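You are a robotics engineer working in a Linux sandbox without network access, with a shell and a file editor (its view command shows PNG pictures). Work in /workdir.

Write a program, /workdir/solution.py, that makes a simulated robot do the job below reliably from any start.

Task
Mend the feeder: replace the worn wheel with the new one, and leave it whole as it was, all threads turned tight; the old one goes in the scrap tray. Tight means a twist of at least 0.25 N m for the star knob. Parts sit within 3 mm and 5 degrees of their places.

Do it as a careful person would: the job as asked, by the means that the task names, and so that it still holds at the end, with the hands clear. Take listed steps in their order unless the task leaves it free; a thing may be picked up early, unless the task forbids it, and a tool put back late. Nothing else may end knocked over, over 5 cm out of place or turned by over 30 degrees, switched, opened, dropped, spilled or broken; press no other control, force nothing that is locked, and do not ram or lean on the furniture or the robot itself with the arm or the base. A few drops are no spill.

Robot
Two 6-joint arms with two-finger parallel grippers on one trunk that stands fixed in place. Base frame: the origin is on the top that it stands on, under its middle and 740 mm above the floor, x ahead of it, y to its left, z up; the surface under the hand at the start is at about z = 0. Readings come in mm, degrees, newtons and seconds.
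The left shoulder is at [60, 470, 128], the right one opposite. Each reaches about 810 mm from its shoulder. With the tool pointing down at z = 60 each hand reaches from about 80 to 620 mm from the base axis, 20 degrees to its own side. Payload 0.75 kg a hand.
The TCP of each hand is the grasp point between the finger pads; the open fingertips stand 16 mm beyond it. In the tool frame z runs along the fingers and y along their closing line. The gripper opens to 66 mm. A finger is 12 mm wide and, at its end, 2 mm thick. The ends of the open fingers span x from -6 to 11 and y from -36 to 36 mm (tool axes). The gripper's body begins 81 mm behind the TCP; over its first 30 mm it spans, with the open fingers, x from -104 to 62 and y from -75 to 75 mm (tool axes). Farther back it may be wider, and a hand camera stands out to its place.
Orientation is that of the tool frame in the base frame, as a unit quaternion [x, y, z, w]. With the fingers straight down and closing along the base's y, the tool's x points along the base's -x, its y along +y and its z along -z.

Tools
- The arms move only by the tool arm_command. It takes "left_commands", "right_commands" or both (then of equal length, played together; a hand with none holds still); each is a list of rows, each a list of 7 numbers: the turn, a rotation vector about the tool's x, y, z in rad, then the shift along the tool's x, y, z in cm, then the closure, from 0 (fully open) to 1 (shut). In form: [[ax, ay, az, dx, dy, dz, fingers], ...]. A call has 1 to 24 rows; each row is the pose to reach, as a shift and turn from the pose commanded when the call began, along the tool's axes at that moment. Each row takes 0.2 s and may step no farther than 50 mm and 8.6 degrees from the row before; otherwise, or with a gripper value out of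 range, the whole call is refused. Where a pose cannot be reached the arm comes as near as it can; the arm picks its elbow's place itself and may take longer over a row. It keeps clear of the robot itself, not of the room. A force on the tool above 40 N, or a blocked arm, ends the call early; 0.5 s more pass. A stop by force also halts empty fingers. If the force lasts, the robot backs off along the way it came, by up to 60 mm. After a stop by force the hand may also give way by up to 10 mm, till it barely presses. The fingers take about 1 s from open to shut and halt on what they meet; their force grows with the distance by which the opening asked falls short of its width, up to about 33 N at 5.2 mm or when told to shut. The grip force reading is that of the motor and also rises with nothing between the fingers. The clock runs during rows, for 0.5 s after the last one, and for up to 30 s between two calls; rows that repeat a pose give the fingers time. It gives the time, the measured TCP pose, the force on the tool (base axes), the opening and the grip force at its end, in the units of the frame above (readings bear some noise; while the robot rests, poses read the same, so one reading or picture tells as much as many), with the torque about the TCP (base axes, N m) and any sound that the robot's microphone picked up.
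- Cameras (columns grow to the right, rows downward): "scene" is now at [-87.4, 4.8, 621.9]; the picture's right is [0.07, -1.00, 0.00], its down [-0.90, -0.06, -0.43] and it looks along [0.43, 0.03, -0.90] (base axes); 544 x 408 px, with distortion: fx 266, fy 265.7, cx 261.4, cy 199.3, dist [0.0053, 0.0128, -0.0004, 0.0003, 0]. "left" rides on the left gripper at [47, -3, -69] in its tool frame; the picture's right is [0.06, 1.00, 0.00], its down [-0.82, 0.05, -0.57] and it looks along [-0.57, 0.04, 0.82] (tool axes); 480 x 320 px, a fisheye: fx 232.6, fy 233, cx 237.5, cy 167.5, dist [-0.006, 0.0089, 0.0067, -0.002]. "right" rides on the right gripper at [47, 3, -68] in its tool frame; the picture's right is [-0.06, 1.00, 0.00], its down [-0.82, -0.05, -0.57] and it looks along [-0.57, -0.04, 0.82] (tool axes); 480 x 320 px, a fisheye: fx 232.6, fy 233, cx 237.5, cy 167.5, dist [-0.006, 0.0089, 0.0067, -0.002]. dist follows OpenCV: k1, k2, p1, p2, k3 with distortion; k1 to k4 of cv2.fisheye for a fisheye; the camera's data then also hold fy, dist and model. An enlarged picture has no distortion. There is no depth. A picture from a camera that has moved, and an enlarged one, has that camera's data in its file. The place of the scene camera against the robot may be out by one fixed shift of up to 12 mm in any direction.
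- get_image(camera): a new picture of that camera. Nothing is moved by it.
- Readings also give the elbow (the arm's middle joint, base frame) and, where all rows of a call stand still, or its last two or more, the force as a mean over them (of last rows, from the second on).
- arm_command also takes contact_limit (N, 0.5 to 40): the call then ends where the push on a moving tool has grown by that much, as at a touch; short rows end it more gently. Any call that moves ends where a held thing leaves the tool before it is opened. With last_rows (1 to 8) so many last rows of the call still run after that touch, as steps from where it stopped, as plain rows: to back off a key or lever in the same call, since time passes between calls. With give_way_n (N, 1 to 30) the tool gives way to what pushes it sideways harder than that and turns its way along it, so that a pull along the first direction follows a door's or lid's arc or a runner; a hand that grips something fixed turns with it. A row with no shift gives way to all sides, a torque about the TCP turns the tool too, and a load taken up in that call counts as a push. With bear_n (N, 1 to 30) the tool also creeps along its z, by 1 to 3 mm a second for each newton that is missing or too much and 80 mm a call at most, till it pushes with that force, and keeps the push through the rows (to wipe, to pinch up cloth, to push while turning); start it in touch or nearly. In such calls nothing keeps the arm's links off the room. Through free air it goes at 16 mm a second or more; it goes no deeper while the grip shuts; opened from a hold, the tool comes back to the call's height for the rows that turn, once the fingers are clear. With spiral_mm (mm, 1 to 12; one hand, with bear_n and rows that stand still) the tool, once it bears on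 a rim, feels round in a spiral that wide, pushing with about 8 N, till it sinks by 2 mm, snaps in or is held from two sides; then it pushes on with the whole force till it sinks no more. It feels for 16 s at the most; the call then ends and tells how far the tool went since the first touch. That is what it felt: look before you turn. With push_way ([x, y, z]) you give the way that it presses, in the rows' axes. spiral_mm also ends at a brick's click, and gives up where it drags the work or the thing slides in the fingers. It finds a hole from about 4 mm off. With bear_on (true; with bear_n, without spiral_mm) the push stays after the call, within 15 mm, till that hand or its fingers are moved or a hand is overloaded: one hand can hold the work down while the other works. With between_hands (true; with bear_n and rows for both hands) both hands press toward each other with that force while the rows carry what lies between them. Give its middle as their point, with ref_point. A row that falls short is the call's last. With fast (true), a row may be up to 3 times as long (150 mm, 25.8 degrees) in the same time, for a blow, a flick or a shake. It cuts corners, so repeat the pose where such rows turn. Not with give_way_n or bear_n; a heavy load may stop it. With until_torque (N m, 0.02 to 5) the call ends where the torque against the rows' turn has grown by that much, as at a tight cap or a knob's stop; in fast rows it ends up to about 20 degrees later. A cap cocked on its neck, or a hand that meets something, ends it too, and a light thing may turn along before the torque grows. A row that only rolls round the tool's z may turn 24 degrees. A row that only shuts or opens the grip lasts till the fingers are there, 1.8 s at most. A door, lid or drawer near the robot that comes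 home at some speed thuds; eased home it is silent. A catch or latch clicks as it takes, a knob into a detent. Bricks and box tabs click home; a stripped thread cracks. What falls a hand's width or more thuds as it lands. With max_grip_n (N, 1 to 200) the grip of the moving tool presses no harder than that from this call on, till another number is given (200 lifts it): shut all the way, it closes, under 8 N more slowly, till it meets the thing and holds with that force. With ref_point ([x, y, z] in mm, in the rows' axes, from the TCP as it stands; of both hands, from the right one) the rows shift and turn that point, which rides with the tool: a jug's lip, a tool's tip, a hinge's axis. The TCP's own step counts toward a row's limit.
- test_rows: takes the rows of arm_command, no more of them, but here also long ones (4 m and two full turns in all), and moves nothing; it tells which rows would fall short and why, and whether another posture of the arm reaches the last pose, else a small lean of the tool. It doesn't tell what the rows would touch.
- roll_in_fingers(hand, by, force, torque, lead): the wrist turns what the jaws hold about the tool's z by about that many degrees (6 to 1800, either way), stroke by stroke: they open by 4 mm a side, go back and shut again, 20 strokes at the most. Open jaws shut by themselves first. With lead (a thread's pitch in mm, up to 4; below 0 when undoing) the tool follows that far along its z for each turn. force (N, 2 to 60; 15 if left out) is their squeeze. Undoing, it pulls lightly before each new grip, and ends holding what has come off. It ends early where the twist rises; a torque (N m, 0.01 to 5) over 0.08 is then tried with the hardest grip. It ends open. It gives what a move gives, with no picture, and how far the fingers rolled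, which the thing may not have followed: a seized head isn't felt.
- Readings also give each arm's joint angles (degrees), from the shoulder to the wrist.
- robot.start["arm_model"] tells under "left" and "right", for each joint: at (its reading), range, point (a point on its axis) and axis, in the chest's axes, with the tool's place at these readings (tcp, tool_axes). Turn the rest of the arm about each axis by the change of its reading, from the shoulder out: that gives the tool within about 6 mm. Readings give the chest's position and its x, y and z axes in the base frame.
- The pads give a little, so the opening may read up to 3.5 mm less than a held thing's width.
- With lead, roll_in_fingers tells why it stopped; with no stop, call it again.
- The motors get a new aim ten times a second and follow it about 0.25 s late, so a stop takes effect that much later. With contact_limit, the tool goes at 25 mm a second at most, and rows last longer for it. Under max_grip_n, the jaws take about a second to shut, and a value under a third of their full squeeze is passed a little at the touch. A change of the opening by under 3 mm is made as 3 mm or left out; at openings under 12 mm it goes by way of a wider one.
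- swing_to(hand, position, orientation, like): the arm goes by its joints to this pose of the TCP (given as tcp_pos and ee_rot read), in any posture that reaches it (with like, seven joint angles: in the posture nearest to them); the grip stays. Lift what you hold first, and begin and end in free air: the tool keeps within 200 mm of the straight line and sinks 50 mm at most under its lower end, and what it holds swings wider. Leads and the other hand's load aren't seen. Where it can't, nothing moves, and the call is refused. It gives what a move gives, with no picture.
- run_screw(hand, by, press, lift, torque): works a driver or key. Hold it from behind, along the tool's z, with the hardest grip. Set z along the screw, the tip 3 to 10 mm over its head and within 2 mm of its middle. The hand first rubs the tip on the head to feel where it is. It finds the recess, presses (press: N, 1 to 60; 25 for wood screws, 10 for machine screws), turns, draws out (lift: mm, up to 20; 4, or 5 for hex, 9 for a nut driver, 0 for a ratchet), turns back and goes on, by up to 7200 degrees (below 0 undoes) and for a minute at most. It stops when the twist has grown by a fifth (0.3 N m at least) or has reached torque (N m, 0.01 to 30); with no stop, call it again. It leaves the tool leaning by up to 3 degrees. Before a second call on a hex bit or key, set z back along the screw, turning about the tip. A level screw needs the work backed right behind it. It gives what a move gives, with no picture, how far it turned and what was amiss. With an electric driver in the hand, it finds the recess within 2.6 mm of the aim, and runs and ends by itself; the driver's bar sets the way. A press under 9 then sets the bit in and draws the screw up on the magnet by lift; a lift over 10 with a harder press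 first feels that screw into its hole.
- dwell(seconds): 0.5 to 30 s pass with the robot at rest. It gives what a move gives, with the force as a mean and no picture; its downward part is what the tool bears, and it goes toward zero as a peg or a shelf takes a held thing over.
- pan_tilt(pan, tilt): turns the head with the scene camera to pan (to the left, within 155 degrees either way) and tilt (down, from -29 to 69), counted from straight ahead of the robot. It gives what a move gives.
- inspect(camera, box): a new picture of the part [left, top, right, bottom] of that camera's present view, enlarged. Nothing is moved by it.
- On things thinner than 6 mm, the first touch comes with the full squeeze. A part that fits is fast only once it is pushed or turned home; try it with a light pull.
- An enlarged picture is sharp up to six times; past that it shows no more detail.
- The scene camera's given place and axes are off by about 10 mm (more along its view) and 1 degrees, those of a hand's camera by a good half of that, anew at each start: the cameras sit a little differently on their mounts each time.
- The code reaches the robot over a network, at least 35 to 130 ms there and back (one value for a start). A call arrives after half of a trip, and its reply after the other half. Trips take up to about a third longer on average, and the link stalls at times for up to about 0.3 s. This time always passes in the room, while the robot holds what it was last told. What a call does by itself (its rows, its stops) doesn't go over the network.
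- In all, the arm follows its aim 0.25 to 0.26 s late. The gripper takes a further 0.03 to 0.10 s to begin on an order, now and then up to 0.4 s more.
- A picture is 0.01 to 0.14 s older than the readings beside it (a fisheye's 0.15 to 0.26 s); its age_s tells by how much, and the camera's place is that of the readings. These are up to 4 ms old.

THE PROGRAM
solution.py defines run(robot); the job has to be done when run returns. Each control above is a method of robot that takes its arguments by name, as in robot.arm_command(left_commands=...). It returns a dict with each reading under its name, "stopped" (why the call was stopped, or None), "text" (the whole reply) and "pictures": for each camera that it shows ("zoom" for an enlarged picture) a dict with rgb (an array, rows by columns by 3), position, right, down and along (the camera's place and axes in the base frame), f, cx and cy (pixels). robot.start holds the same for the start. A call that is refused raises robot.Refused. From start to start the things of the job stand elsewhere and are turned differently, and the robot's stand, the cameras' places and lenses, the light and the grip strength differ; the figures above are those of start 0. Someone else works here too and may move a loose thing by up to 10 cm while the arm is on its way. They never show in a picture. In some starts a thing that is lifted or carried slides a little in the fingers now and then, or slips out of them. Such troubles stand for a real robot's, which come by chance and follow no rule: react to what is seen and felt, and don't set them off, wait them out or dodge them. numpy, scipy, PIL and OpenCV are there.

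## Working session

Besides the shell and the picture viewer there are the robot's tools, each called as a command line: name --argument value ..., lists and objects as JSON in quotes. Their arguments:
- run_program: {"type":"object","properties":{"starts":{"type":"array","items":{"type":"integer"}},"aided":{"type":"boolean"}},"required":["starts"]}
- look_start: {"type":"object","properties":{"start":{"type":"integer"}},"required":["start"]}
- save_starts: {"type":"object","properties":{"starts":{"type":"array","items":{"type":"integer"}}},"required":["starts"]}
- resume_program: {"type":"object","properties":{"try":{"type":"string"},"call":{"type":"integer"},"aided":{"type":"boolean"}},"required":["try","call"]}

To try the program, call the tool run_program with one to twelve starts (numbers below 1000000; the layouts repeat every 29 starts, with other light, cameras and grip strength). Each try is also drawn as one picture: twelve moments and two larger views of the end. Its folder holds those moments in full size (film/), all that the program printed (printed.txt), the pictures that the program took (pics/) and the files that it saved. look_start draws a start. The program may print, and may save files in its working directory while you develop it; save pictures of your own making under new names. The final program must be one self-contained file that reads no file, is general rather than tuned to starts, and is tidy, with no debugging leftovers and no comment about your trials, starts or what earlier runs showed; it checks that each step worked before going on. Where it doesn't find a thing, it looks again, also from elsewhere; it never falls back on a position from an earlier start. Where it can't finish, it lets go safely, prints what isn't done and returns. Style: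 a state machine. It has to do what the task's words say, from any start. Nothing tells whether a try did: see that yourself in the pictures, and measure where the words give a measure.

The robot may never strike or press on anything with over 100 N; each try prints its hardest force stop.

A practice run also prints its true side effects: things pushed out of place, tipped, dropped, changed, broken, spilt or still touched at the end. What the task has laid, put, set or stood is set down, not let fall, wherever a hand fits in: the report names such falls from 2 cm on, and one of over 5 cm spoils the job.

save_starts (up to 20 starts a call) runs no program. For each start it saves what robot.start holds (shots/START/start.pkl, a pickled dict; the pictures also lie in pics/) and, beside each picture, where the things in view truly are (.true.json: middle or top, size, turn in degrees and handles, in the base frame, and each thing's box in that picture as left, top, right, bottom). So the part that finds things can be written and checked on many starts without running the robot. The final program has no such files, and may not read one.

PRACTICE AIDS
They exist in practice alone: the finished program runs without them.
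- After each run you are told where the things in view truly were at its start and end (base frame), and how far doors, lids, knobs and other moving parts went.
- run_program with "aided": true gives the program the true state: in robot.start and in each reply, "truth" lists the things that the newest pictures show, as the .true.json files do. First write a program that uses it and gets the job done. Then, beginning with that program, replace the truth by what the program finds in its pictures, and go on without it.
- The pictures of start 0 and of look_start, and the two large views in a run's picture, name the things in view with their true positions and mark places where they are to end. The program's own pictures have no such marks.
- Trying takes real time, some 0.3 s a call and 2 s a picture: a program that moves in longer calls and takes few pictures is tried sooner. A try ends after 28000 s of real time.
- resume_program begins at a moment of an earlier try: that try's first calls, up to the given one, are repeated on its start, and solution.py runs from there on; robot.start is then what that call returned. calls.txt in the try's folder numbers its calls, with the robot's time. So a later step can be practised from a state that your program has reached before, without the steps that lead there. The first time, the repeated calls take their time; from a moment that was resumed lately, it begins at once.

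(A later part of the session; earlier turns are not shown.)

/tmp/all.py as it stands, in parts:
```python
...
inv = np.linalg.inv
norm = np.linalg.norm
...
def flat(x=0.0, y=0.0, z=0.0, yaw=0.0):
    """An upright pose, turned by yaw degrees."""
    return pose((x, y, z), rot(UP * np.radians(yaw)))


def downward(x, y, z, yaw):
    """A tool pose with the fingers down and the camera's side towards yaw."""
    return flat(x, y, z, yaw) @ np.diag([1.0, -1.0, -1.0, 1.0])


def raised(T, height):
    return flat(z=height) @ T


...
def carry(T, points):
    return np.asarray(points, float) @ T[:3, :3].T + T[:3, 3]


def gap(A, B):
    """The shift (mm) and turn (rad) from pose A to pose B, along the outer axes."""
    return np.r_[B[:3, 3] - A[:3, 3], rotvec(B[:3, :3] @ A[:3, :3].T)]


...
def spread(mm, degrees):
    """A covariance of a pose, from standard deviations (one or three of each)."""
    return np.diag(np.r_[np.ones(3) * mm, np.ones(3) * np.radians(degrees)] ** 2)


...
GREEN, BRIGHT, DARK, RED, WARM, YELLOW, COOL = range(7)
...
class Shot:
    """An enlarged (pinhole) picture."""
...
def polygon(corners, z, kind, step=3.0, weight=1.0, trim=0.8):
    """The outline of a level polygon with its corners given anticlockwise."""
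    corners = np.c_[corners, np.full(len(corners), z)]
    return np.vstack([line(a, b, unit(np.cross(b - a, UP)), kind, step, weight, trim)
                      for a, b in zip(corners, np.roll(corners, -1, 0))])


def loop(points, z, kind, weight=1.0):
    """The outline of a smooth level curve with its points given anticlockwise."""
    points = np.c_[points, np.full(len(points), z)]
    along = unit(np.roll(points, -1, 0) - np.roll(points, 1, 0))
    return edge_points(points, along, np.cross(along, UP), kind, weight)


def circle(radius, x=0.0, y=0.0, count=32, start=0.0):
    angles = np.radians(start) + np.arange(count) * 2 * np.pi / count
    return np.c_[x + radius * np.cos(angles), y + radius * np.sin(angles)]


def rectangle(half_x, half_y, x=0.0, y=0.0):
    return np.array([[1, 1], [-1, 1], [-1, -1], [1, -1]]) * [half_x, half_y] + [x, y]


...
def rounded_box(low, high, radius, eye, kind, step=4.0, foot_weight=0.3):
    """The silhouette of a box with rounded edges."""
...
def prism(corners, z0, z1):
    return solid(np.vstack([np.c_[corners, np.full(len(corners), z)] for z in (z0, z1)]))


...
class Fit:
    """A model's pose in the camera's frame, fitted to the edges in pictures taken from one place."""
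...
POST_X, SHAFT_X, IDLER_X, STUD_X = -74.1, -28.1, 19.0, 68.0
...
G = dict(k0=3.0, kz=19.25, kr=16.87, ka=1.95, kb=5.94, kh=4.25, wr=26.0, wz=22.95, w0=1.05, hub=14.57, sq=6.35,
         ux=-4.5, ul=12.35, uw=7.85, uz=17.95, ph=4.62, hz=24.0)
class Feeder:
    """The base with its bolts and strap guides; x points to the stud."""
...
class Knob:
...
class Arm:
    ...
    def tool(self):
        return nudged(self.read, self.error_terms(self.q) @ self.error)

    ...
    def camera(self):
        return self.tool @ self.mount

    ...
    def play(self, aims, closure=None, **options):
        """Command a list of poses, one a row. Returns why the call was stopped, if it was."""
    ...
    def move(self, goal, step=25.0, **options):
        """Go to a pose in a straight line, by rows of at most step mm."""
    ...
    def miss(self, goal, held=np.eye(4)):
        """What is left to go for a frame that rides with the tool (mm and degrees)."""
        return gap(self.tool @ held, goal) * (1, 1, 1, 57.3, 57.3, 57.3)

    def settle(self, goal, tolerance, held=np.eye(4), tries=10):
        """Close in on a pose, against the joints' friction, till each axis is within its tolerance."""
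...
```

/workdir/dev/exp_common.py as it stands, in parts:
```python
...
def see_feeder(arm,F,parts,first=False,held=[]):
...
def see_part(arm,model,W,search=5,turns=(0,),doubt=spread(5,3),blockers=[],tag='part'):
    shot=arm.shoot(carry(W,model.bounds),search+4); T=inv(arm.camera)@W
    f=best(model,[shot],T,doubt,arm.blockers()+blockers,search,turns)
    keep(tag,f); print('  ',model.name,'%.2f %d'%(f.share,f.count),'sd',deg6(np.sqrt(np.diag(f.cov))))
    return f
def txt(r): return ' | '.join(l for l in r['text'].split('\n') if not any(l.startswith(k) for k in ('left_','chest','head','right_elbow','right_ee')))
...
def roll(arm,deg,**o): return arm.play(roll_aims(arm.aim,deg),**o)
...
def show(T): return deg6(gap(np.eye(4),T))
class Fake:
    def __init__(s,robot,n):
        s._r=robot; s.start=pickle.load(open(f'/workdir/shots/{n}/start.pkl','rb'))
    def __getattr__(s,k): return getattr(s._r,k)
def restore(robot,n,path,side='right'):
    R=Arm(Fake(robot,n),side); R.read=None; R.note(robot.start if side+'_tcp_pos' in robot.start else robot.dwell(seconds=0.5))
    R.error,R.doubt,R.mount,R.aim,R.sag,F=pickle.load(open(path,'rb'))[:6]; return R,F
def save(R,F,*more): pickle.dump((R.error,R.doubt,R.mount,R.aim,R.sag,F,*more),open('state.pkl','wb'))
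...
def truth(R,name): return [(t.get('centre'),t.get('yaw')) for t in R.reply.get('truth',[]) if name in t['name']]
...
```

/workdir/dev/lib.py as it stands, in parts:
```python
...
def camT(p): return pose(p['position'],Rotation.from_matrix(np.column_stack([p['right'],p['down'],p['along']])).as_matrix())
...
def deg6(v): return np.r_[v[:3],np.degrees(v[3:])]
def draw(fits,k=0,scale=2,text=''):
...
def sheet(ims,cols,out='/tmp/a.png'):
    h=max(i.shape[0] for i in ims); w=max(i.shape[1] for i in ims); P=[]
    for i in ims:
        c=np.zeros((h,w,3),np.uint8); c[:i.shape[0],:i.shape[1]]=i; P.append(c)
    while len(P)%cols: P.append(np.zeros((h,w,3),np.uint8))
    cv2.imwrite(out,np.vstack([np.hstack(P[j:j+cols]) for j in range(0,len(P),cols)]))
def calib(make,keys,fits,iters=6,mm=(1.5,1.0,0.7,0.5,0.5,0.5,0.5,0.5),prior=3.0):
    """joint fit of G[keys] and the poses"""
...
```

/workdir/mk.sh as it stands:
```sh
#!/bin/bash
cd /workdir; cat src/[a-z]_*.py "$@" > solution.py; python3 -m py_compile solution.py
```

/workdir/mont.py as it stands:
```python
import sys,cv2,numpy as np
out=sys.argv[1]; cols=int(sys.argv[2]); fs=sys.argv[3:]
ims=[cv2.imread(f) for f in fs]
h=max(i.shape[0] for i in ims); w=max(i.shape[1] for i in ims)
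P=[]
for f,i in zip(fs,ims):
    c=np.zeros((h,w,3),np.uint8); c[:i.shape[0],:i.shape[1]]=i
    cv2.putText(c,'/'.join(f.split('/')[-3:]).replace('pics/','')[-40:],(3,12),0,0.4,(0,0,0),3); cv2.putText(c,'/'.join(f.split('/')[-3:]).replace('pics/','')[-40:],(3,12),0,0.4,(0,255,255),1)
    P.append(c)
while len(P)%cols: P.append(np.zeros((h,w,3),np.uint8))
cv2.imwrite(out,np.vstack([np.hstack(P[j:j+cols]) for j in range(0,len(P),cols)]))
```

```bash
cd /workdir && cat > dev/e7.py <<'E'
def run(robot):
    R,F=restore(robot,0,'/workdir/runs/012_start0/state.pkl'); R.closure=1.0
    H=pickle.load(open('/workdir/runs/012_start0/state.pkl','rb'))[6]
    parts=[(Wheel,flat(-28,0,34)),(Plate,flat(z=60))]
    seat=flat(68,0,67,72)
    def st(t): print(t,show(inv(F)@R.tool@H),'gap',R.opening,'F',R.force,'T',R.reply['right_torque'],R.reply['stopped'],R.reply.get('sound'),truth(R,'knob'))
    R.move(raised(F@seat,24)@inv(H))
    see_feeder(R,F,parts,False,[(Knob,H)]); f=see_part(R,Knob(),R.tool@H,2,doubt=spread(2,2)); H=R.mount@f.T
    print(R.settle(raised(F@seat,20),np.array([.6,.6,2,.7,.7,2]),H)); st('hover')
    R.move(raised(F@seat,9)@inv(H),step=1.5); st('down')
    R.move(raised(F@seat,5)@inv(H),step=1.5); st('down')
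    for k in range(4): roll(R,-36); st('roll')
    for k in range(22):
        R.play([R.aim],1-48/66); roll(R,144)
        f=see_part(R,Knob(),F@flat(68,0,74-.4*k),3,turns=range(-36,36,9)); K=inv(F)@R.camera@f.T; print(k,'free',show(K),truth(R,'knob'))
        g=F@downward(68,0,K[2,3]+21,72)
        if norm(R.miss(g)/np.array([1.5,1.5,2,1,1,5]))>1: R.settle(g,np.array([1,1,2,1,1,3]),tries=3)
        R.play([R.aim],1.0); st('shut')
        n=18; s=R.play([R.aim@flat(yaw=144*i/n) for i in range(1,n+1)],until_torque=0.3); st('turned')
        if s: print(txt(R.reply)); break
    save(R,F,H)
    for k in range(3): R.play([R.aim]*3); st('rest')
    for k in range(10):
        R.play([R.aim@flat(yaw=1.5)]*3); st('more')
        if abs(R.reply['right_torque'][2])>0.8: break
    R.play([R.aim],1-48/66); st('open')
    f=see_part(R,Knob(),F@flat(68,0,67),3,turns=range(-36,36,9)); K=inv(F)@R.camera@f.T; print(k,'free',show(K),truth(R,'knob'))
    R.move(raised(R.tool,60))
E
./mk.sh dev/exp_common.py dev/e7.py
```

```text
(no output)
```

resume_program --try "012_start0" --call 336 --aided true

```text
start 0: the program ran to its end; ended at 581 s after 126 calls; force stops 0; side effects: none; picture: runs/014_start0/film.png
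truly, at the start (base frame, mm): strap feeder middle [180.0, -6.0, 42.0], turned -97.0 degrees; new wheel middle [267.0, -178.0, 12.0], turned -40.0 degrees; bridge plate middle [181.0, -4.0, 73.0], turned -97.0 degrees; star knob middle [172.0, -74.0, 77.0], turned -97.0 degrees; worn wheel middle [184.0, 22.0, 46.0], turned -97.0 degrees; scrap tray top [174.0, 264.0, 4.0], turned -91.0 degrees; leaflet middle [478.0, 13.0, 133.0], turned -100.0 degrees; scrap tray middle [174.0, 264.0, 20.0], turned -91.0 degrees
truly, at the end (base frame, mm): strap feeder middle [180.0, -6.0, 42.0], turned -97.0 degrees; new wheel middle [183.0, 22.0, 46.0], turned -7.0 degrees; bridge plate middle [181.0, -4.0, 73.0], turned -97.0 degrees; star knob middle [172.0, -74.0, 77.0], turned -40.0 degrees; worn wheel middle [329.0, -62.0, 12.0], turned -97.0 degrees; scrap tray top [174.0, 264.0, 4.0], turned -91.0 degrees; scrap tray middle [174.0, 264.0, 20.0], turned -91.0 degrees; leaflet middle [478.0, 13.0, 133.0], turned -100.0 degrees; tape roll middle [550.0, 555.0, 24.0], turned 0.0 degrees
ommanded pose is now the measured one None [([172.0, -74.0, 77.0], -31.0)]
time: 563.4 | right_tcp_pos: [169.9, -67.5, 89.7] | right_force: [-0.6, -0.6, 0.5] | right_torque: [-0.11, 0.1, -0.47] | right_finger_gap: 34.3 | right_finger_force: 27.6 | right_joint angles: [75.3, 15.0, 0.0, 97.2, -1.4, 66.6, -55.1] | right joints allow a turn about the tool's z of: [230.0, -120.0] | stopped in row 5 (right hand): the torque grew by the amount asked; the commanded pose is now the measured one
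rest [69.2   0.67 67.66 -0.91 -0.15 44.46] gap 34.3 F [-1.5 -1.5  0. ] T [0.06, 0.03, -0.33] None None [([172.0, -74.0, 77.0], -31.0)]
rest [69.18  0.74 67.64 -0.74 -0.15 44.56] gap 34.3 F [-0.1 -1.1 -0.3] T [0.12, 0.0, -0.31] None None [([172.0, -74.0, 77.0], -31.0)]
rest [69.18  0.74 67.64 -0.74 -0.14 44.67] gap 34.3 F [-0.1 -1.7 -1. ] T [0.14, 0.02, -0.28] None None [([172.0, -74.0, 77.0], -31.0)]
more [69.27  0.72 67.75 -0.63 -0.39 44.46] gap 34.3 F [ 0.9 -1.   0.9] T [0.2, 0.12, 0.38] None None [([172.0, -74.0, 77.0], -31.0)]
more [69.21  0.7  67.64 -0.63 -0.24 43.54] gap 34.3 F [2.3 5.3 4. ] T [-0.37, 0.03, 0.54] None None [([172.0, -74.0, 77.0], -32.0)]
more [69.12  0.61 67.64 -0.61 -0.25 42.15] gap 34.3 F [1.7 4.3 4.4] T [-0.34, 0.01, 0.54] None None [([172.0, -74.0, 77.0], -33.0)]
more [69.08  0.65 67.63 -0.51 -0.19 40.61] gap 34.3 F [2.8 2.6 0.9] T [-0.32, 0.09, 0.61] None None [([172.0, -74.0, 77.0], -34.0)]
more [69.19  0.6  67.65 -0.65 -0.21 39.33] gap 34.3 F [ 0.3 -5.4  0.8] T [0.35, -0.2, 0.57] None None [([172.0, -74.0, 77.0], -35.0)]
more [69.05  0.63 67.63 -0.55 -0.14 37.69] gap 34.3 F [1.  1.4 0.7] T [-0.12, -0.14, 0.59] None None [([172.0, -74.0, 77.0], -36.0)]
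more [69.06  0.55 67.63 -0.53 -0.16 36.36] gap 34.3 F [0.8 3.  1.1] T [-0.2, -0.01, 0.66] None None [([172.0, -74.0, 77.0], -37.0)]
more [69.06  0.57 67.64 -0.5  -0.17 34.92] gap 34.3 F [2.1 2.3 1.6] T [-0.21, 0.06, 0.69] None None [([172.0, -74.0, 77.0], -38.0)]
more [69.16  0.59 67.64 -0.48 -0.19 33.74] gap 34.3 F [ 1.2 -0.2 -1.3] T [-0.03, 0.04, 0.74] None None [([172.0, -74.0, 77.0], -39.0)]
more [69.13  0.56 67.64 -0.55 -0.12 32.31] gap 34.3 F [-0.2  1.5  1.9] T [-0.14, -0.12, 0.73] None None [([172.0, -74.0, 77.0], -40.0)]
open [68.85  0.21 67.44 -0.6  -0.07 30.56] gap 48.4 F [-0.1 -0.4  0.2] T [-0.13, 0.09, 0.1] None None [([172.0, -74.0, 77.0], -40.0)]
   star knob 0.73 106 sd [0.16 0.14 0.38 0.72 0.57 0.46]
9 free [ 68.12  -0.29  67.13   0.22  -0.82 -15.16] [([172.0, -74.0, 77.0], -40.0)]
```

```bash
cd /workdir && grep -v "star knob 0" runs/014_start0/printed.txt | cut -c1-420
```

```text
  feeder 0.99 128 surprise [-0.27  0.06 -0.5  -0.1  -0.09 -0.1 ] sd [0.15 0.44 0.3  0.48 0.21 0.16]
True
hover [68.25  0.45 87.    0.21 -0.14 72.06] gap 37.1 F [2.6 7.8 0. ] T [-0.08, 0.08, 0.07] None None [([174.0, -74.0, 98.0], -25.0)]
down [68.31  0.62 82.56  0.45  0.13 72.05] gap 37.1 F [-1.  -2.4 14.9] T [-0.39, 0.09, -0.03] None None [([174.0, -75.0, 94.0], -25.0)]
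down [67.82 -1.02 73.77  0.26  0.45 72.03] gap 37.1 F [-0.9 -1.2 10.3] T [-0.57, 0.18, -0.01] None None [([172.0, -74.0, 85.0], -25.0)]
roll [67.39 -0.63 73.57  0.4   0.89 36.87] gap 37.1 F [-0.9 -3.3  7. ] T [-0.35, 0.07, 0.17] None None [([172.0, -74.0, 85.0], -60.0)]
roll [67.09 -0.12 73.47  0.44  1.36  1.13] gap 37.1 F [-2.  -6.2  7.5] T [0.0, -0.11, 0.12] None None [([172.0, -74.0, 85.0], -96.0)]
roll [ 67.09   0.58  73.28   0.62   1.57 -35.27] gap 36.7 F [-2.1 -8.   6.5] T [-0.06, -0.15, 0.11] None None [([172.0, -74.0, 85.0], -132.0)]
roll [ 67.59   0.92  72.9    0.67   1.7  -71.  ] gap 36.7 F [-2.  -5.9  6.6] T [-0.21, -0.16, 0.11] None None [([172.0, -74.0, 84.0], -168.0)]
0 free [67.7  -0.82 73.78 -0.32  0.29  0.92] [([172.0, -74.0, 84.0], -168.0)]
shut [67.79 -1.07 73.31 -0.97  0.41 72.63] gap 36.3 F [ 1.4  6.  -0.4] T [-0.28, 0.21, 0.12] None None [([172.0, -74.0, 84.0], -169.0)]
turned [ 67.76   1.07  72.61   0.18   0.62 -70.87] gap 36.3 F [ 0.8  2.6 -1.2] T [0.02, 0.01, 0.15] None None [([172.0, -74.0, 84.0], 48.0)]
1 free [67.54 -0.43 72.9  -0.24  0.4   1.76] [([172.0, -74.0, 84.0], 47.0)]
shut [68.1  -0.04 74.37 -0.52  0.17 72.85] gap 34.3 F [1.3 0.7 0.1] T [-0.24, -0.05, 0.04] None None [([172.0, -74.0, 84.0], 47.0)]
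turned [ 68.07   0.26  73.98   0.43   0.9  -70.53] gap 34.3 F [1.6 0.4 0.2] T [-0.64, 0.11, 0.12] None None [([172.0, -74.0, 83.0], -97.0)]
2 free [67.38 -0.53 72.48 -0.26  0.39  1.63] [([172.0, -74.0, 83.0], -97.0)]
shut [68.54 -0.07 72.15 -1.22  0.31 72.52] gap 34.7 F [-1.6 -3.6  2. ] T [0.04, -0.03, 0.07] None None [([172.0, -74.0, 83.0], -97.0)]
turned [ 67.88  -0.45  71.77  -0.13   0.08 -71.22] gap 34.3 F [-2.2 -5.1 -0.8] T [0.33, 0.25, 0.18] None None [([172.0, -74.0, 83.0], 121.0)]
3 free [67.79 -0.94 71.88 -0.38  0.59  3.57] [([172.0, -74.0, 83.0], 120.0)]
shut [68.38 -0.1  71.76 -1.3   0.21 72.27] gap 35.9 F [-0.1 -0.7  0.8] T [-0.08, 0.02, -0.07] None None [([172.0, -74.0, 83.0], 121.0)]
turned [ 68.02  -0.43  71.38  -0.03  -0.   -71.22] gap 35.9 F [-2.2 -8.9 -0.3] T [0.4, 0.17, 0.16] None None [([172.0, -74.0, 83.0], -22.0)]
4 free [67.73 -0.63 71.45 -0.22  0.46  3.96] [([172.0, -74.0, 82.0], -22.0)]
shut [67.99 -0.59 73.63 -1.02 -0.04 72.52] gap 36.7 F [1.  4.6 0.2] T [-0.22, 0.15, -0.12] None None [([172.0, -74.0, 83.0], -22.0)]
turned [ 67.87   0.36  73.23   0.53   0.48 -70.17] gap 36.7 F [1.7 5.9 0.1] T [-0.17, 0.09, 0.16] None None [([172.0, -74.0, 82.0], -165.0)]
5 free [67.79 -0.83 71.   -0.34  0.22  5.87] [([172.0, -74.0, 82.0], -165.0)]
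shut [68.09 -0.1  72.5  -0.88  0.33 72.63] gap 36.7 F [ 1.2 -2.4 -0.6] T [0.13, -0.05, 0.01] None None [([172.0, -74.0, 82.0], -165.0)]
turned [ 68.1   -0.13  71.92   0.1    0.53 -70.53] gap 36.7 F [ 1.4 -0.4 -1.4] T [-0.13, -0.07, 0.21] None None [([172.0, -74.0, 82.0], 52.0)]
6 free [67.75 -0.81 70.59 -0.44  0.27  6.75] [([172.0, -74.0, 82.0], 51.0)]
shut [67.73 -0.58 70.06 -0.63  0.6  72.73] gap 35.1 F [2.4 3.7 0.2] T [0.18, 0.09, 0.12] None None [([172.0, -74.0, 82.0], 51.0)]
turned [ 68.11   0.02  69.69   0.01   0.79 -71.  ] gap 34.7 F [4.2 9.3 0.2] T [-0.24, 0.08, 0.14] None None [([172.0, -74.0, 81.0], -95.0)]
7 free [67.59 -1.12 70.18 -0.22  0.52  3.71] [([172.0, -74.0, 81.0], -95.0)]
shut [68.33 -0.05 69.79 -0.68  0.15 72.5 ] gap 34.3 F [ 0.  -1.3  1.7] T [-0.12, 0.1, -0.15] None None [([172.0, -74.0, 81.0], -95.0)]
turned [ 67.87   0.02  69.15   0.21   0.28 -70.88] gap 34.3 F [-2.7 -9.3 -3.9] T [0.44, 0.26, 0.13] None None [([172.0, -74.0, 81.0], 122.0)]
8 free [67.77 -0.79 69.39 -0.16  0.07  5.08] [([172.0, -74.0, 80.0], 122.0)]
shut [68.09 -0.71 69.64 -1.11  0.04 72.62] gap 35.9 F [-1.6 -5.4  0.2] T [0.12, 0.04, -0.16] None None [([172.0, -74.0, 80.0], 122.0)]
turned [ 67.8    0.11  69.36   0.3    0.2  -70.76] gap 35.5 F [-0.5 -5.5  1.1] T [0.25, 0.17, 0.15] None None [([172.0, -74.0, 80.0], -20.0)]
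9 free [67.84 -0.59 68.92 -0.02  0.    7.  ] [([172.0, -74.0, 80.0], -20.0)]
shut [67.92 -0.63 69.45 -1.19 -0.05 72.38] gap 36.7 F [-0.1 -2.5  1.1] T [-0.14, 0.05, -0.1] None None [([172.0, -74.0, 80.0], -20.0)]
turned [ 67.82   0.81  69.06   0.3    0.2  -70.99] gap 36.7 F [ 0.7 -2.9  0.1] T [0.12, 0.29, 0.13] None None [([172.0, -74.0, 80.0], -163.0)]
10 free [68.22 -0.71 68.74 -0.2  -0.05  6.49] [([172.0, -74.0, 80.0], -163.0)]
shut [68.02 -0.63 69.75 -1.19 -0.05 72.38] gap 36.7 F [-0.9 -5.4 -0.5] T [0.25, -0.01, -0.14] None None [([172.0, -74.0, 80.0], -163.0)]
turned [ 67.97   0.34  69.38   0.49   0.04 -70.87] gap 36.7 F [-0.4 -2.9  0.5] T [0.19, 0.25, 0.11] None None [([172.0, -74.0, 79.0], 53.0)]
11 free [67.51 -0.74 68.03 -0.04  0.13  8.17] [([172.0, -74.0, 79.0], 53.0)]
shut [67.65 -0.36 67.09 -0.78  0.23 72.61] gap 35.5 F [ 3.1  6.8 -0.4] T [-0.19, 0.17, 0.05] None None [([172.0, -74.0, 79.0], 53.0)]
turned [ 68.07   0.14  66.61   0.18   0.63 -70.32] gap 35.5 F [2.3 8.2 1.2] T [-0.32, -0.02, 0.17] None None [([172.0, -74.0, 79.0], -90.0)]
12 free [67.99 -0.87 67.51 -0.04  0.01  6.56] [([172.0, -74.0, 79.0], -91.0)]
shut [67.73 -0.92 68.11 -0.95  0.23 72.96] gap 33.9 F [-0.5 -2.   0.7] T [0.23, -0.15, -0.04] None None [([172.0, -74.0, 79.0], -91.0)]
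turned [ 67.77   0.66  67.61   0.37   0.64 -70.89] gap 33.9 F [ 0.7  2.9 -0.5] T [-0.28, 0.14, 0.1] None None [([172.0, -74.0, 78.0], 125.0)]
13 free [67.51 -0.5  67.09  0.05  0.12  8.62] [([172.0, -74.0, 78.0], 125.0)]
shut [68.22 -0.56 66.77 -0.72  0.68 72.37] gap 35.1 F [1.1 6.5 0.3] T [0.06, -0.04, -0.1] None None [([172.0, -74.0, 78.0], 125.0)]
turned [ 67.94  -0.68  66.18  -0.09   0.87 -70.67] gap 34.3 F [-1.5  1.5 -1.2] T [-0.18, -0.15, 0.16] None None [([172.0, -74.0, 78.0], -14.0)]
14 free [68.01 -0.65 66.95 -0.03 -0.19 10.63] [([172.0, -74.0, 78.0], -14.0)]
shut [68.5   0.2  67.33 -1.01 -0.05 72.14] gap 35.9 F [-0.4 -5.8  2.9] T [0.15, 0.07, -0.1] None None [([172.0, -74.0, 78.0], -14.0)]
turned [69.22  0.72 67.66 -0.81 -0.24 44.2 ] gap 34.3 F [-0.6 -0.6  0.5] T [-0.11, 0.1, -0.47] stopped in row 5 (right hand): the torque grew by the amount asked; the commanded pose is now the measured one None [([172.0, -74.0, 77.0], -31.0)]
time: 563.4 | right_tcp_pos: [169.9, -67.5, 89.7] | right_force: [-0.6, -0.6, 0.5] | right_torque: [-0.11, 0.1, -0.47] | right_finger_gap: 34.3 | right_finger_force: 27.6 | right_joint angles: [75.3, 15.0, 0.0, 97.2, -1.4, 66.6, -55.1] | right joints allow a turn about the tool's z of: [230.0, -120.0] | stopped in row 5 (right hand): the torque grew by the amount asked; the commanded pose is now the measured one
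rest [69.2   0.67 67.66 -0.91 -0.15 44.46] gap 34.3 F [-1.5 -1.5  0. ] T [0.06, 0.03, -0.33] None None [([172.0, -74.0, 77.0], -31.0)]
rest [69.18  0.74 67.64 -0.74 -0.15 44.56] gap 34.3 F [-0.1 -1.1 -0.3] T [0.12, 0.0, -0.31] None None [([172.0, -74.0, 77.0], -31.0)]
rest [69.18  0.74 67.64 -0.74 -0.14 44.67] gap 34.3 F [-0.1 -1.7 -1. ] T [0.14, 0.02, -0.28] None None [([172.0, -74.0, 77.0], -31.0)]
more [69.27  0.72 67.75 -0.63 -0.39 44.46] gap 34.3 F [ 0.9 -1.   0.9] T [0.2, 0.12, 0.38] None None [([172.0, -74.0, 77.0], -31.0)]
more [69.21  0.7  67.64 -0.63 -0.24 43.54] gap 34.3 F [2.3 5.3 4. ] T [-0.37, 0.03, 0.54] None None [([172.0, -74.0, 77.0], -32.0)]
more [69.12  0.61 67.64 -0.61 -0.25 42.15] gap 34.3 F [1.7 4.3 4.4] T [-0.34, 0.01, 0.54] None None [([172.0, -74.0, 77.0], -33.0)]
more [69.08  0.65 67.63 -0.51 -0.19 40.61] gap 34.3 F [2.8 2.6 0.9] T [-0.32, 0.09, 0.61] None None [([172.0, -74.0, 77.0], -34.0)]
more [69.19  0.6  67.65 -0.65 -0.21 39.33] gap 34.3 F [ 0.3 -5.4  0.8] T [0.35, -0.2, 0.57] None None [([172.0, -74.0, 77.0], -35.0)]
more [69.05  0.63 67.63 -0.55 -0.14 37.69] gap 34.3 F [1.  1.4 0.7] T [-0.12, -0.14, 0.59] None None [([172.0, -74.0, 77.0], -36.0)]
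more [69.06  0.55 67.63 -0.53 -0.16 36.36] gap 34.3 F [0.8 3.  1.1] T [-0.2, -0.01, 0.66] None None [([172.0, -74.0, 77.0], -37.0)]
more [69.06  0.57 67.64 -0.5  -0.17 34.92] gap 34.3 F [2.1 2.3 1.6] T [-0.21, 0.06, 0.69] None None [([172.0, -74.0, 77.0], -38.0)]
more [69.16  0.59 67.64 -0.48 -0.19 33.74] gap 34.3 F [ 1.2 -0.2 -1.3] T [-0.03, 0.04, 0.74] None None [([172.0, -74.0, 77.0], -39.0)]
more [69.13  0.56 67.64 -0.55 -0.12 32.31] gap 34.3 F [-0.2  1.5  1.9] T [-0.14, -0.12, 0.73] None None [([172.0, -74.0, 77.0], -40.0)]
open [68.85  0.21 67.44 -0.6  -0.07 30.56] gap 48.4 F [-0.1 -0.4  0.2] T [-0.13, 0.09, 0.1] None None [([172.0, -74.0, 77.0], -40.0)]
9 free [ 68.12  -0.29  67.13   0.22  -0.82 -15.16] [([172.0, -74.0, 77.0], -40.0)]
```

```bash
cd /workdir && cat > dev/t12.py <<'E'
exec(open('/workdir/dev/lib.py').read())
G.update(px=-74.1,sx=-28.1,ix=19,tx=68,pr=2.7,pz=70.7,tr=2.8,tz=83,por=8.5,poz=60,cr=14,cz=34,bz=32.9,gz=51.25,top=29.8,bot=0.5,bx=88.1,by=48.1,gy=48.4,hx=100,hy=60)
class F2(Feeder):
    solids = [prism(guide, 29, 51.25) for guide in Feeder.guides] + [prism(circle(8, POST_X, count=12), 29, 59.5), prism(circle(8, STUD_X, count=12), 29, 59.5),
        prism(circle(4.6, STUD_X, count=10), 60, 81.5), prism(circle(18.5, IDLER_X, count=12), 29, 58),prism(rectangle(6.6,6.6,SHAFT_X),34,57)]+[prism(circle(4.6,x,count=10),57,69.3) for x in (POST_X,SHAFT_X,IDLER_X)]
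    def outline(self,eye):
        gs=[rectangle(1.75, 8.05, x, y) for x in (-3.45, 3.45) for y in (-G['gy'], G['gy'])]
        rows=[rounded_box((-G['hx'], -G['hy'], G['bot']), (G['hx'], G['hy'], G['top']), 5.0, eye, GREEN)]
        rows+=[polygon(circle(4.5, x, y, 6), G['bz'], BRIGHT, 2.0, trim=1.3) for x, y in rectangle(G['bx'], G['by'])]+[polygon(g, G['gz'], BRIGHT, 3.0, 0.5) for g in gs]
        rows+=[loop(circle(G['pr'],G[k],count=12),G['pz'],BRIGHT) for k in('px','sx','ix')]+[loop(circle(G['tr'],G['tx'],count=12),G['tz'],BRIGHT)]
        rows+=[loop(circle(G['por'],G[k],count=24),G['poz'],BRIGHT) for k in('px','tx')]+[loop(circle(G['cr'],G['sx'],count=24),G['cz'],BRIGHT)]
        return np.vstack(rows)
fits=[]
for run in('011','012','014'):
  for tag,fs in pickle.load(open(f'/workdir/runs/{run}_start0/fits.pkl','rb')):
    if tag=='feeder':
        d=fs[0]; f=Fit(F2(),[Shot(p) for p in d['pics']],d['T'],spread(20,5),d['blockers'],reach=1.0); f.T0=d['T']; fits.append(f)
print(len(fits))
calib(F2,['px','sx','ix','tx','pr','pz','tr','tz','por','poz','cr','cz','gz','top','bot','bx','by','gy','hy'],fits,prior=1.0)
for f in fits: print(deg6(gap(np.eye(4),inv(f.T0)@f.T)),'%.2f'%f.share,deg6(np.sqrt(np.diag(f.cov))))
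sheet([draw([fits[i]],scale=1) for i in (0,2,5,8,11,len(fits)-1)],3)
E
python3 dev/t12.py
```

```text
16
0 share 0.931 px=-74.03 sx=-27.95 ix=19.09 tx=68.12 pr=2.82 pz=71.03 tr=3.02 tz=83.17 por=7.94 poz=59.02 cr=14.07 cz=33.65 gz=50.92 top=29.66 bot=0.50 bx=88.05 by=48.02 gy=48.51 hy=59.94
1 share 0.967 px=-74.00 sx=-27.96 ix=19.07 tx=68.10 pr=2.82 pz=71.04 tr=3.00 tz=83.12 por=8.00 poz=59.07 cr=14.05 cz=33.66 gz=50.97 top=29.65 bot=0.50 bx=88.04 by=48.02 gy=48.50 hy=59.94
2 share 0.967 px=-74.01 sx=-27.97 ix=19.07 tx=68.10 pr=2.82 pz=71.04 tr=3.00 tz=83.13 por=8.00 poz=59.08 cr=14.05 cz=33.67 gz=50.98 top=29.65 bot=0.50 bx=88.03 by=48.02 gy=48.49 hy=59.94
3 share 0.967 px=-74.00 sx=-27.96 ix=19.07 tx=68.09 pr=2.82 pz=71.05 tr=3.00 tz=83.14 por=8.00 poz=59.09 cr=14.05 cz=33.67 gz=50.99 top=29.65 bot=0.50 bx=88.03 by=48.01 gy=48.49 hy=59.94
4 share 0.967 px=-74.00 sx=-27.97 ix=19.07 tx=68.09 pr=2.82 pz=71.05 tr=3.00 tz=83.14 por=8.00 poz=59.09 cr=14.05 cz=33.67 gz=50.98 top=29.65 bot=0.50 bx=88.03 by=48.02 gy=48.49 hy=59.94
5 share 0.967 px=-74.01 sx=-27.97 ix=19.07 tx=68.10 pr=2.82 pz=71.04 tr=3.00 tz=83.13 por=8.00 poz=59.08 cr=14.06 cz=33.66 gz=50.98 top=29.66 bot=0.50 bx=88.03 by=48.02 gy=48.49 hy=59.94
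sd [0.14 0.09 0.07 0.12 0.03 0.22 0.04 0.21 0.03 0.22 0.07 0.38 0.23 0.15 1.   0.08 0.05 0.09 0.03]
[ 0.    0.03 -0.29 -0.05  0.02 -0.  ] 0.89 [0.11 0.16 0.16 0.18 0.12 0.09]
[-0.    0.03 -0.29 -0.07 -0.    0.  ] 0.93 [0.11 0.17 0.13 0.23 0.11 0.1 ]
[-0.01  0.03 -0.31 -0.06  0.02  0.01] 0.97 [0.07 0.11 0.11 0.13 0.09 0.06]
[-0.02  0.03 -0.28 -0.04  0.02 -0.  ] 0.96 [0.07 0.1  0.09 0.08 0.07 0.07]
[ 0.03 -0.01 -0.26 -0.05 -0.02  0.01] 0.96 [0.08 0.1  0.11 0.1  0.09 0.08]
[-0.02  0.04 -0.29 -0.03  0.02  0.01] 0.99 [0.07 0.11 0.11 0.12 0.09 0.06]
[-0.02  0.02 -0.28 -0.08  0.03 -0.01] 1.00 [0.06 0.1  0.08 0.09 0.07 0.06]
[ 0.03 -0.01 -0.25 -0.05 -0.03  0.  ] 0.96 [0.08 0.1  0.11 0.1  0.09 0.07]
[ 0.01  0.12 -0.43 -0.02 -0.    0.03] 0.97 [0.09 0.1  0.1  0.09 0.09 0.07]
[-0.03 -0.02  0.24  0.   -0.02  0.01] 1.00 [0.11 0.23 0.13 0.15 0.1  0.11]
[ 0.01 -0.01  0.26 -0.04 -0.03  0.01] 1.00 [0.1  0.22 0.12 0.18 0.11 0.1 ]
[ 0.01  0.13  0.04  0.17 -0.   -0.  ] 0.95 [0.13 0.37 0.21 0.45 0.15 0.14]
[0.   0.13 0.05 0.16 0.   0.  ] 0.96 [0.11 0.33 0.19 0.4  0.13 0.12]
[ 0.04  0.06  0.21 -0.   -0.07 -0.  ] 0.98 [0.15 0.38 0.27 0.42 0.2  0.16]
[ 0.04  0.07  0.2   0.03 -0.07 -0.  ] 0.98 [0.14 0.32 0.24 0.36 0.17 0.14]
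[ 0.04  0.1   0.12  0.11 -0.07 -0.  ] 0.99 [0.15 0.4  0.28 0.43 0.19 0.15]
```

View /tmp/a.png

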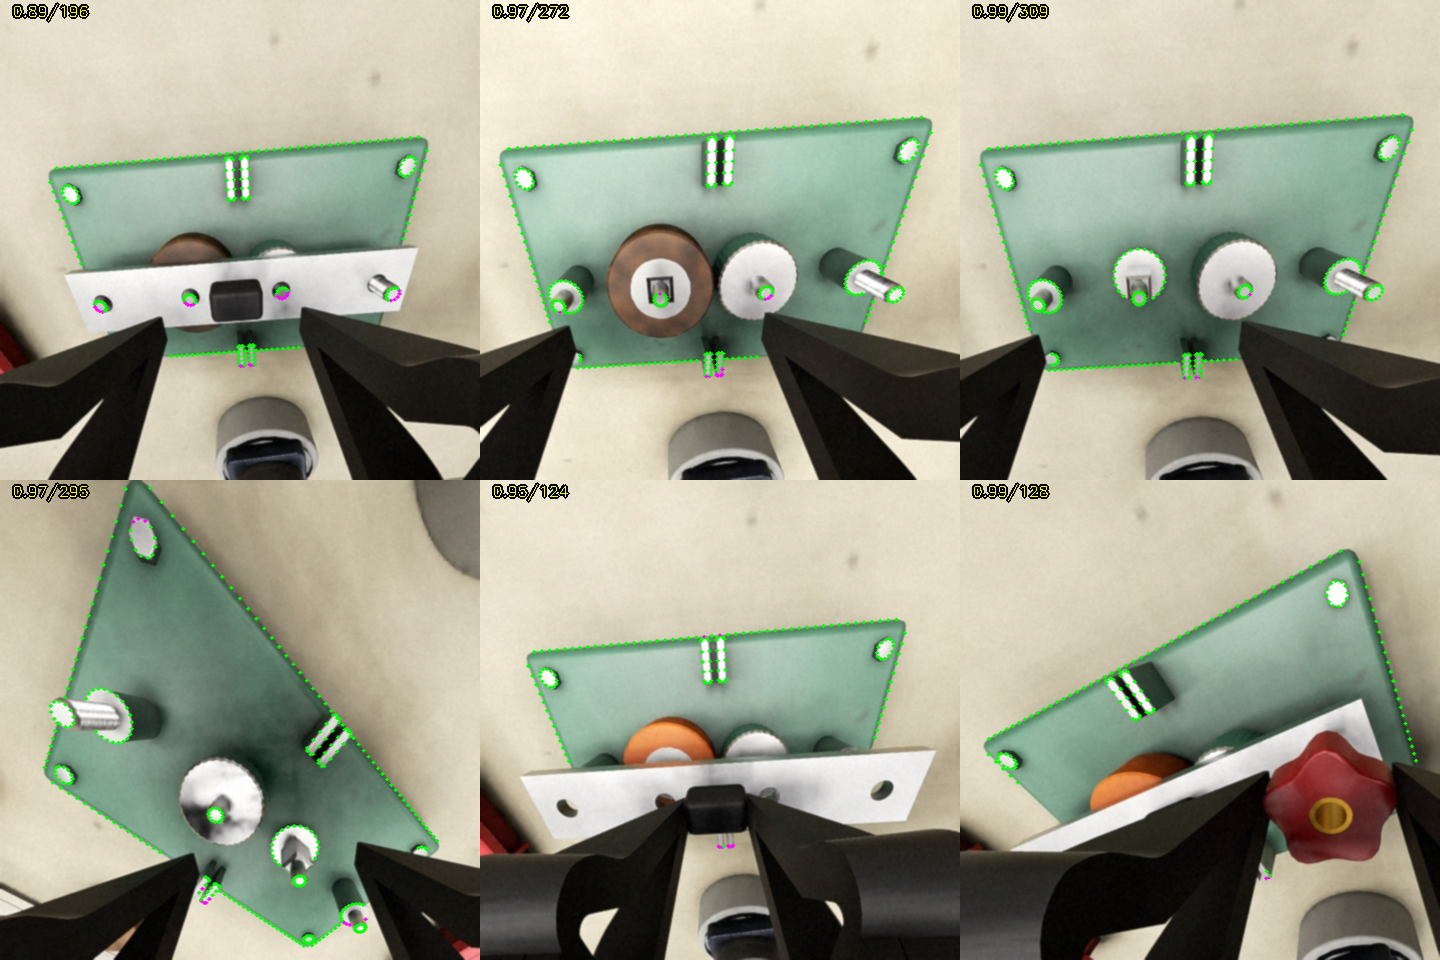

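```bash
cd /workdir && python3 mont.py /tmp/a.png 3 $(for n in 1 2 4 5 7 15 20 26 28; do ls shots/$n/pics/*scene.png; done); cat shots/15/pics/*scene.json | head -c 700
```

```text
{"position": [-94.5, -5.5, 616.9], "right": [-0.084, -0.9965, 0.0], "down": [-0.9287, 0.0783, -0.3624], "along": [0.3611, -0.0304, -0.932], "f": 263.4, "cx": 261.4, "cy": 199.3, "fy": 263.2, "dist": [0.0053, 0.0128, -0.0004, 0.0003, 0], "model": "radial", "age_s": 0.021}
```

View /tmp/a.png

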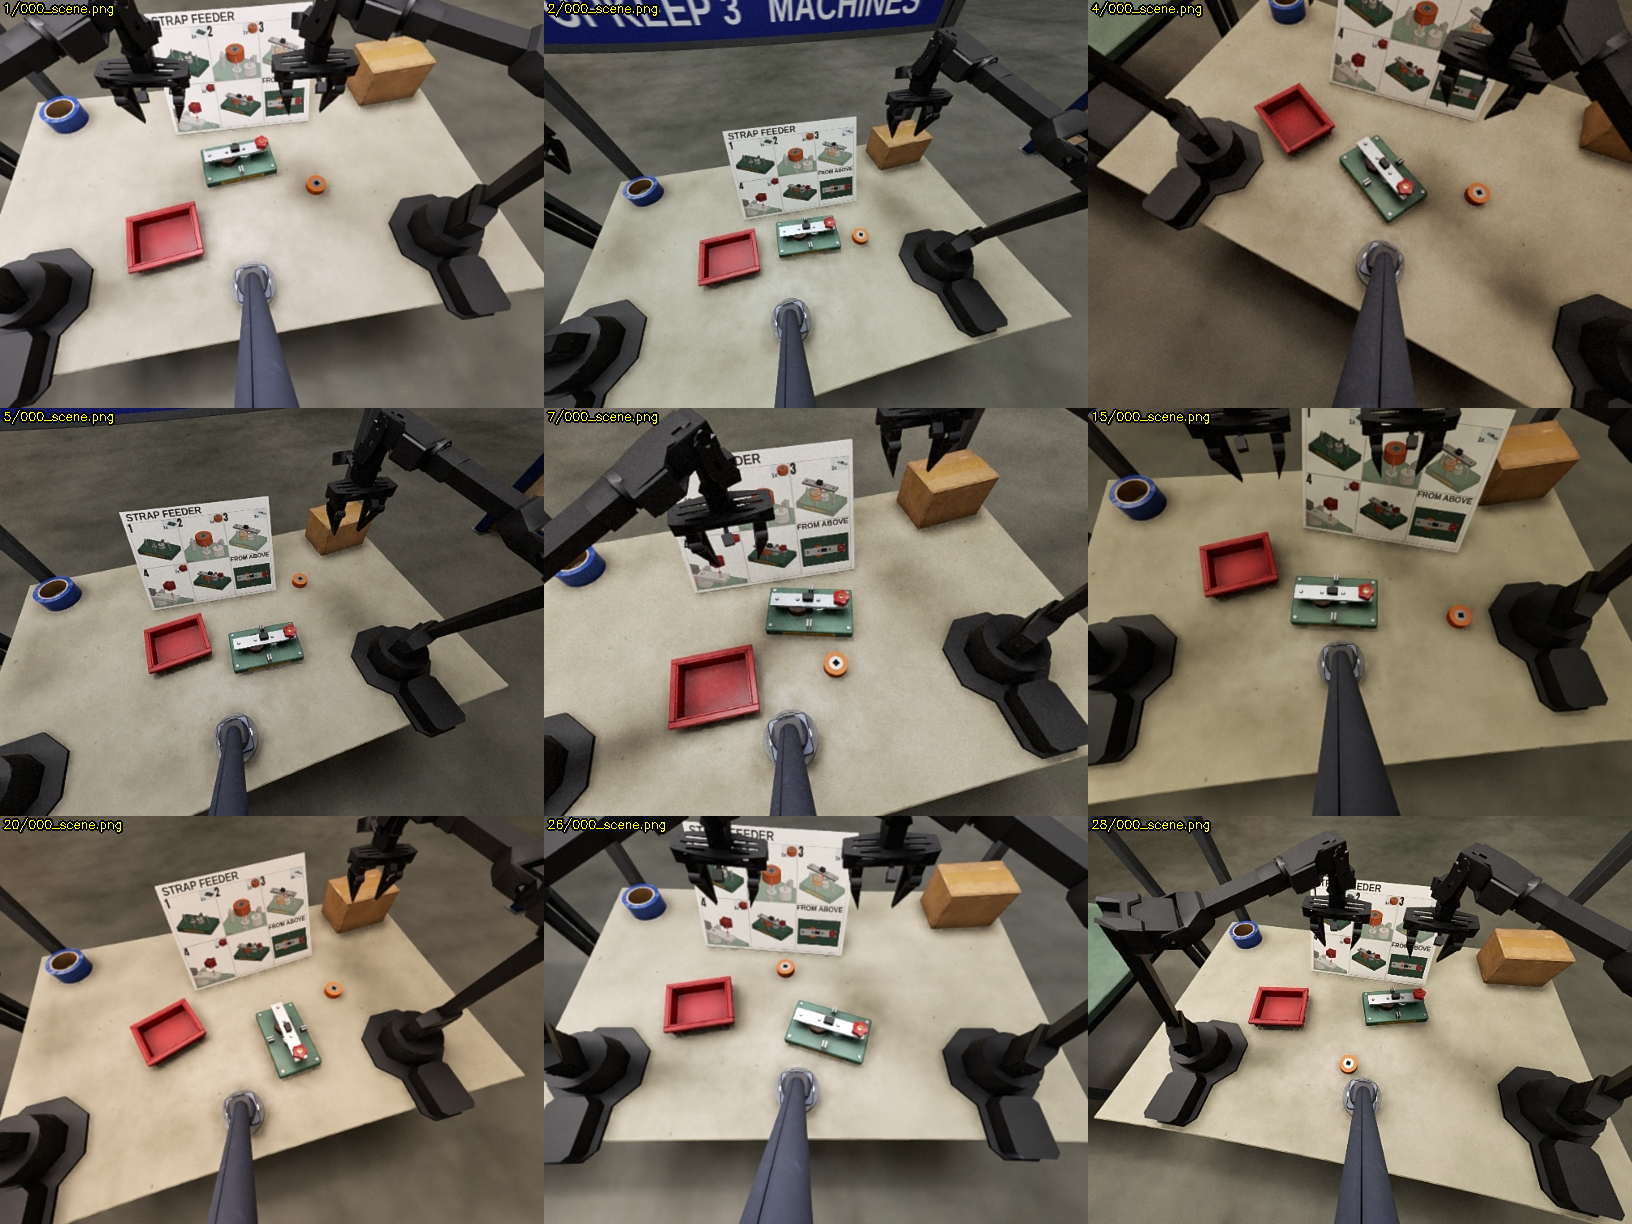

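```bash
cd /workdir && cat > dev/t13.py <<'E'
exec(open('/workdir/dev/lib.py').read())
CELL=4.0; CORNER=np.array([-40.,-600.]); SHAPE=(170,300)
def project(p,P):
    K=np.array([[p['f'],0,p['cx']],[0,p['fy'],p['cy']],[0,0,1]]); P=carry(inv(camT(p)),P.reshape(-1,3))
    return cv2.projectPoints(P,np.zeros(3),np.zeros(3),K,np.array(p['dist'],float))[0].reshape(-1,2)
def over(p,z):
    g=np.stack([*(np.indices(SHAPE)*CELL+CORNER[:,None,None]),np.full(SHAPE,z)],-1)
    return cv2.remap(cv2.GaussianBlur(p['rgb'].astype(np.float32),(0,0),0.7),project(p,g).reshape(*SHAPE,2).astype(np.float32),None,cv2.INTER_LINEAR)
ims=[]; ST={}
for n in range(29):
    s=pickle.load(open(f'/workdir/shots/{n}/start.pkl','rb')); p=s['pictures']['scene']
    top=over(p,0); L=np.log(top+8); mid=L[25:85,75:225].reshape(-1,3); b=mid.sum(1); ref=np.median(mid[b>np.median(b)],0); L=L-ref
    T={t['name']:t for f in glob.glob(f'/workdir/shots/{n}/pics/*.true.json') for t in json.load(open(f)) if 'centre' in t}
    warm=L[...,0]-L[...,2]; green=L[...,1]-(L[...,0]+L[...,2])/2; lum=L.mean(2)
    grad=np.hypot(*np.gradient(lum))
    bare=(np.abs(cv2.blur(warm,(3,3))-0.03)<0.11)&(np.abs(cv2.blur(green,(3,3)))<0.05)&(lum>-0.9)&(grad<0.045)
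    bare=cv2.morphologyEx(bare.astype(np.uint8),cv2.MORPH_CLOSE,np.ones((2,2),np.uint8))
    bare=cv2.morphologyEx(bare,cv2.MORPH_OPEN,cv2.getStructuringElement(cv2.MORPH_ELLIPSE,(9,9)))
    im=top[...,::-1].clip(0,255).astype(np.uint8).copy(); im[bare>0]=im[bare>0]*0.6+(100,0,0)
    t=T['leaflet']; c=carry(flat(*t['centre'][:2],0,t['yaw']),np.c_[rectangle(210,96.5),np.zeros(4)])[:,:2]
    cv2.polylines(im,[((c-CORNER)/CELL)[:,::-1].astype(np.int32)],True,(0,255,255))
    im=im[::-1,::-1].copy(); cv2.putText(im,str(n),(2,12),0,0.45,(0,255,255)); ims.append(im)
    # colours
    for name,z,r in(('new wheel',24,32),('star knob',86,25),('scrap tray',40,70),('strap feeder',30,70)):
        if name not in T: continue
        Lz=np.log(over(p,z)+8)-ref; ij=np.indices(SHAPE).transpose(1,2,0)*CELL+CORNER; m=norm(ij-T[name]['centre'][:2],axis=2)<r
        v=Lz[m]; k=(v[:,1]-v[:,0]) if name=='strap feeder' else v[:,0]-v[:,1:].mean(1); v=v[k>np.percentile(k,75)]
        ST.setdefault(name,[]).append(np.median(np.c_[v[:,0]-v[:,1],v[:,1]-v[:,2],v.mean(1)],0))
for k,v in ST.items(): print(k,'R-G,G-B,lum',np.min(v,0),np.median(v,0),np.max(v,0))
sheet(ims,5)
E
python3 dev/t13.py
```

```text
Traceback (most recent call last):
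  File "/workdir/dev/t13.py", line 20, in <module>
    t=T['leaflet']; c=carry(flat(*t['centre'][:2],0,t['yaw']),np.c_[rectangle(210,96.5),np.zeros(4)])[:,:2]
      ~^^^^^^^^^^^
KeyError: 'leaflet'
```

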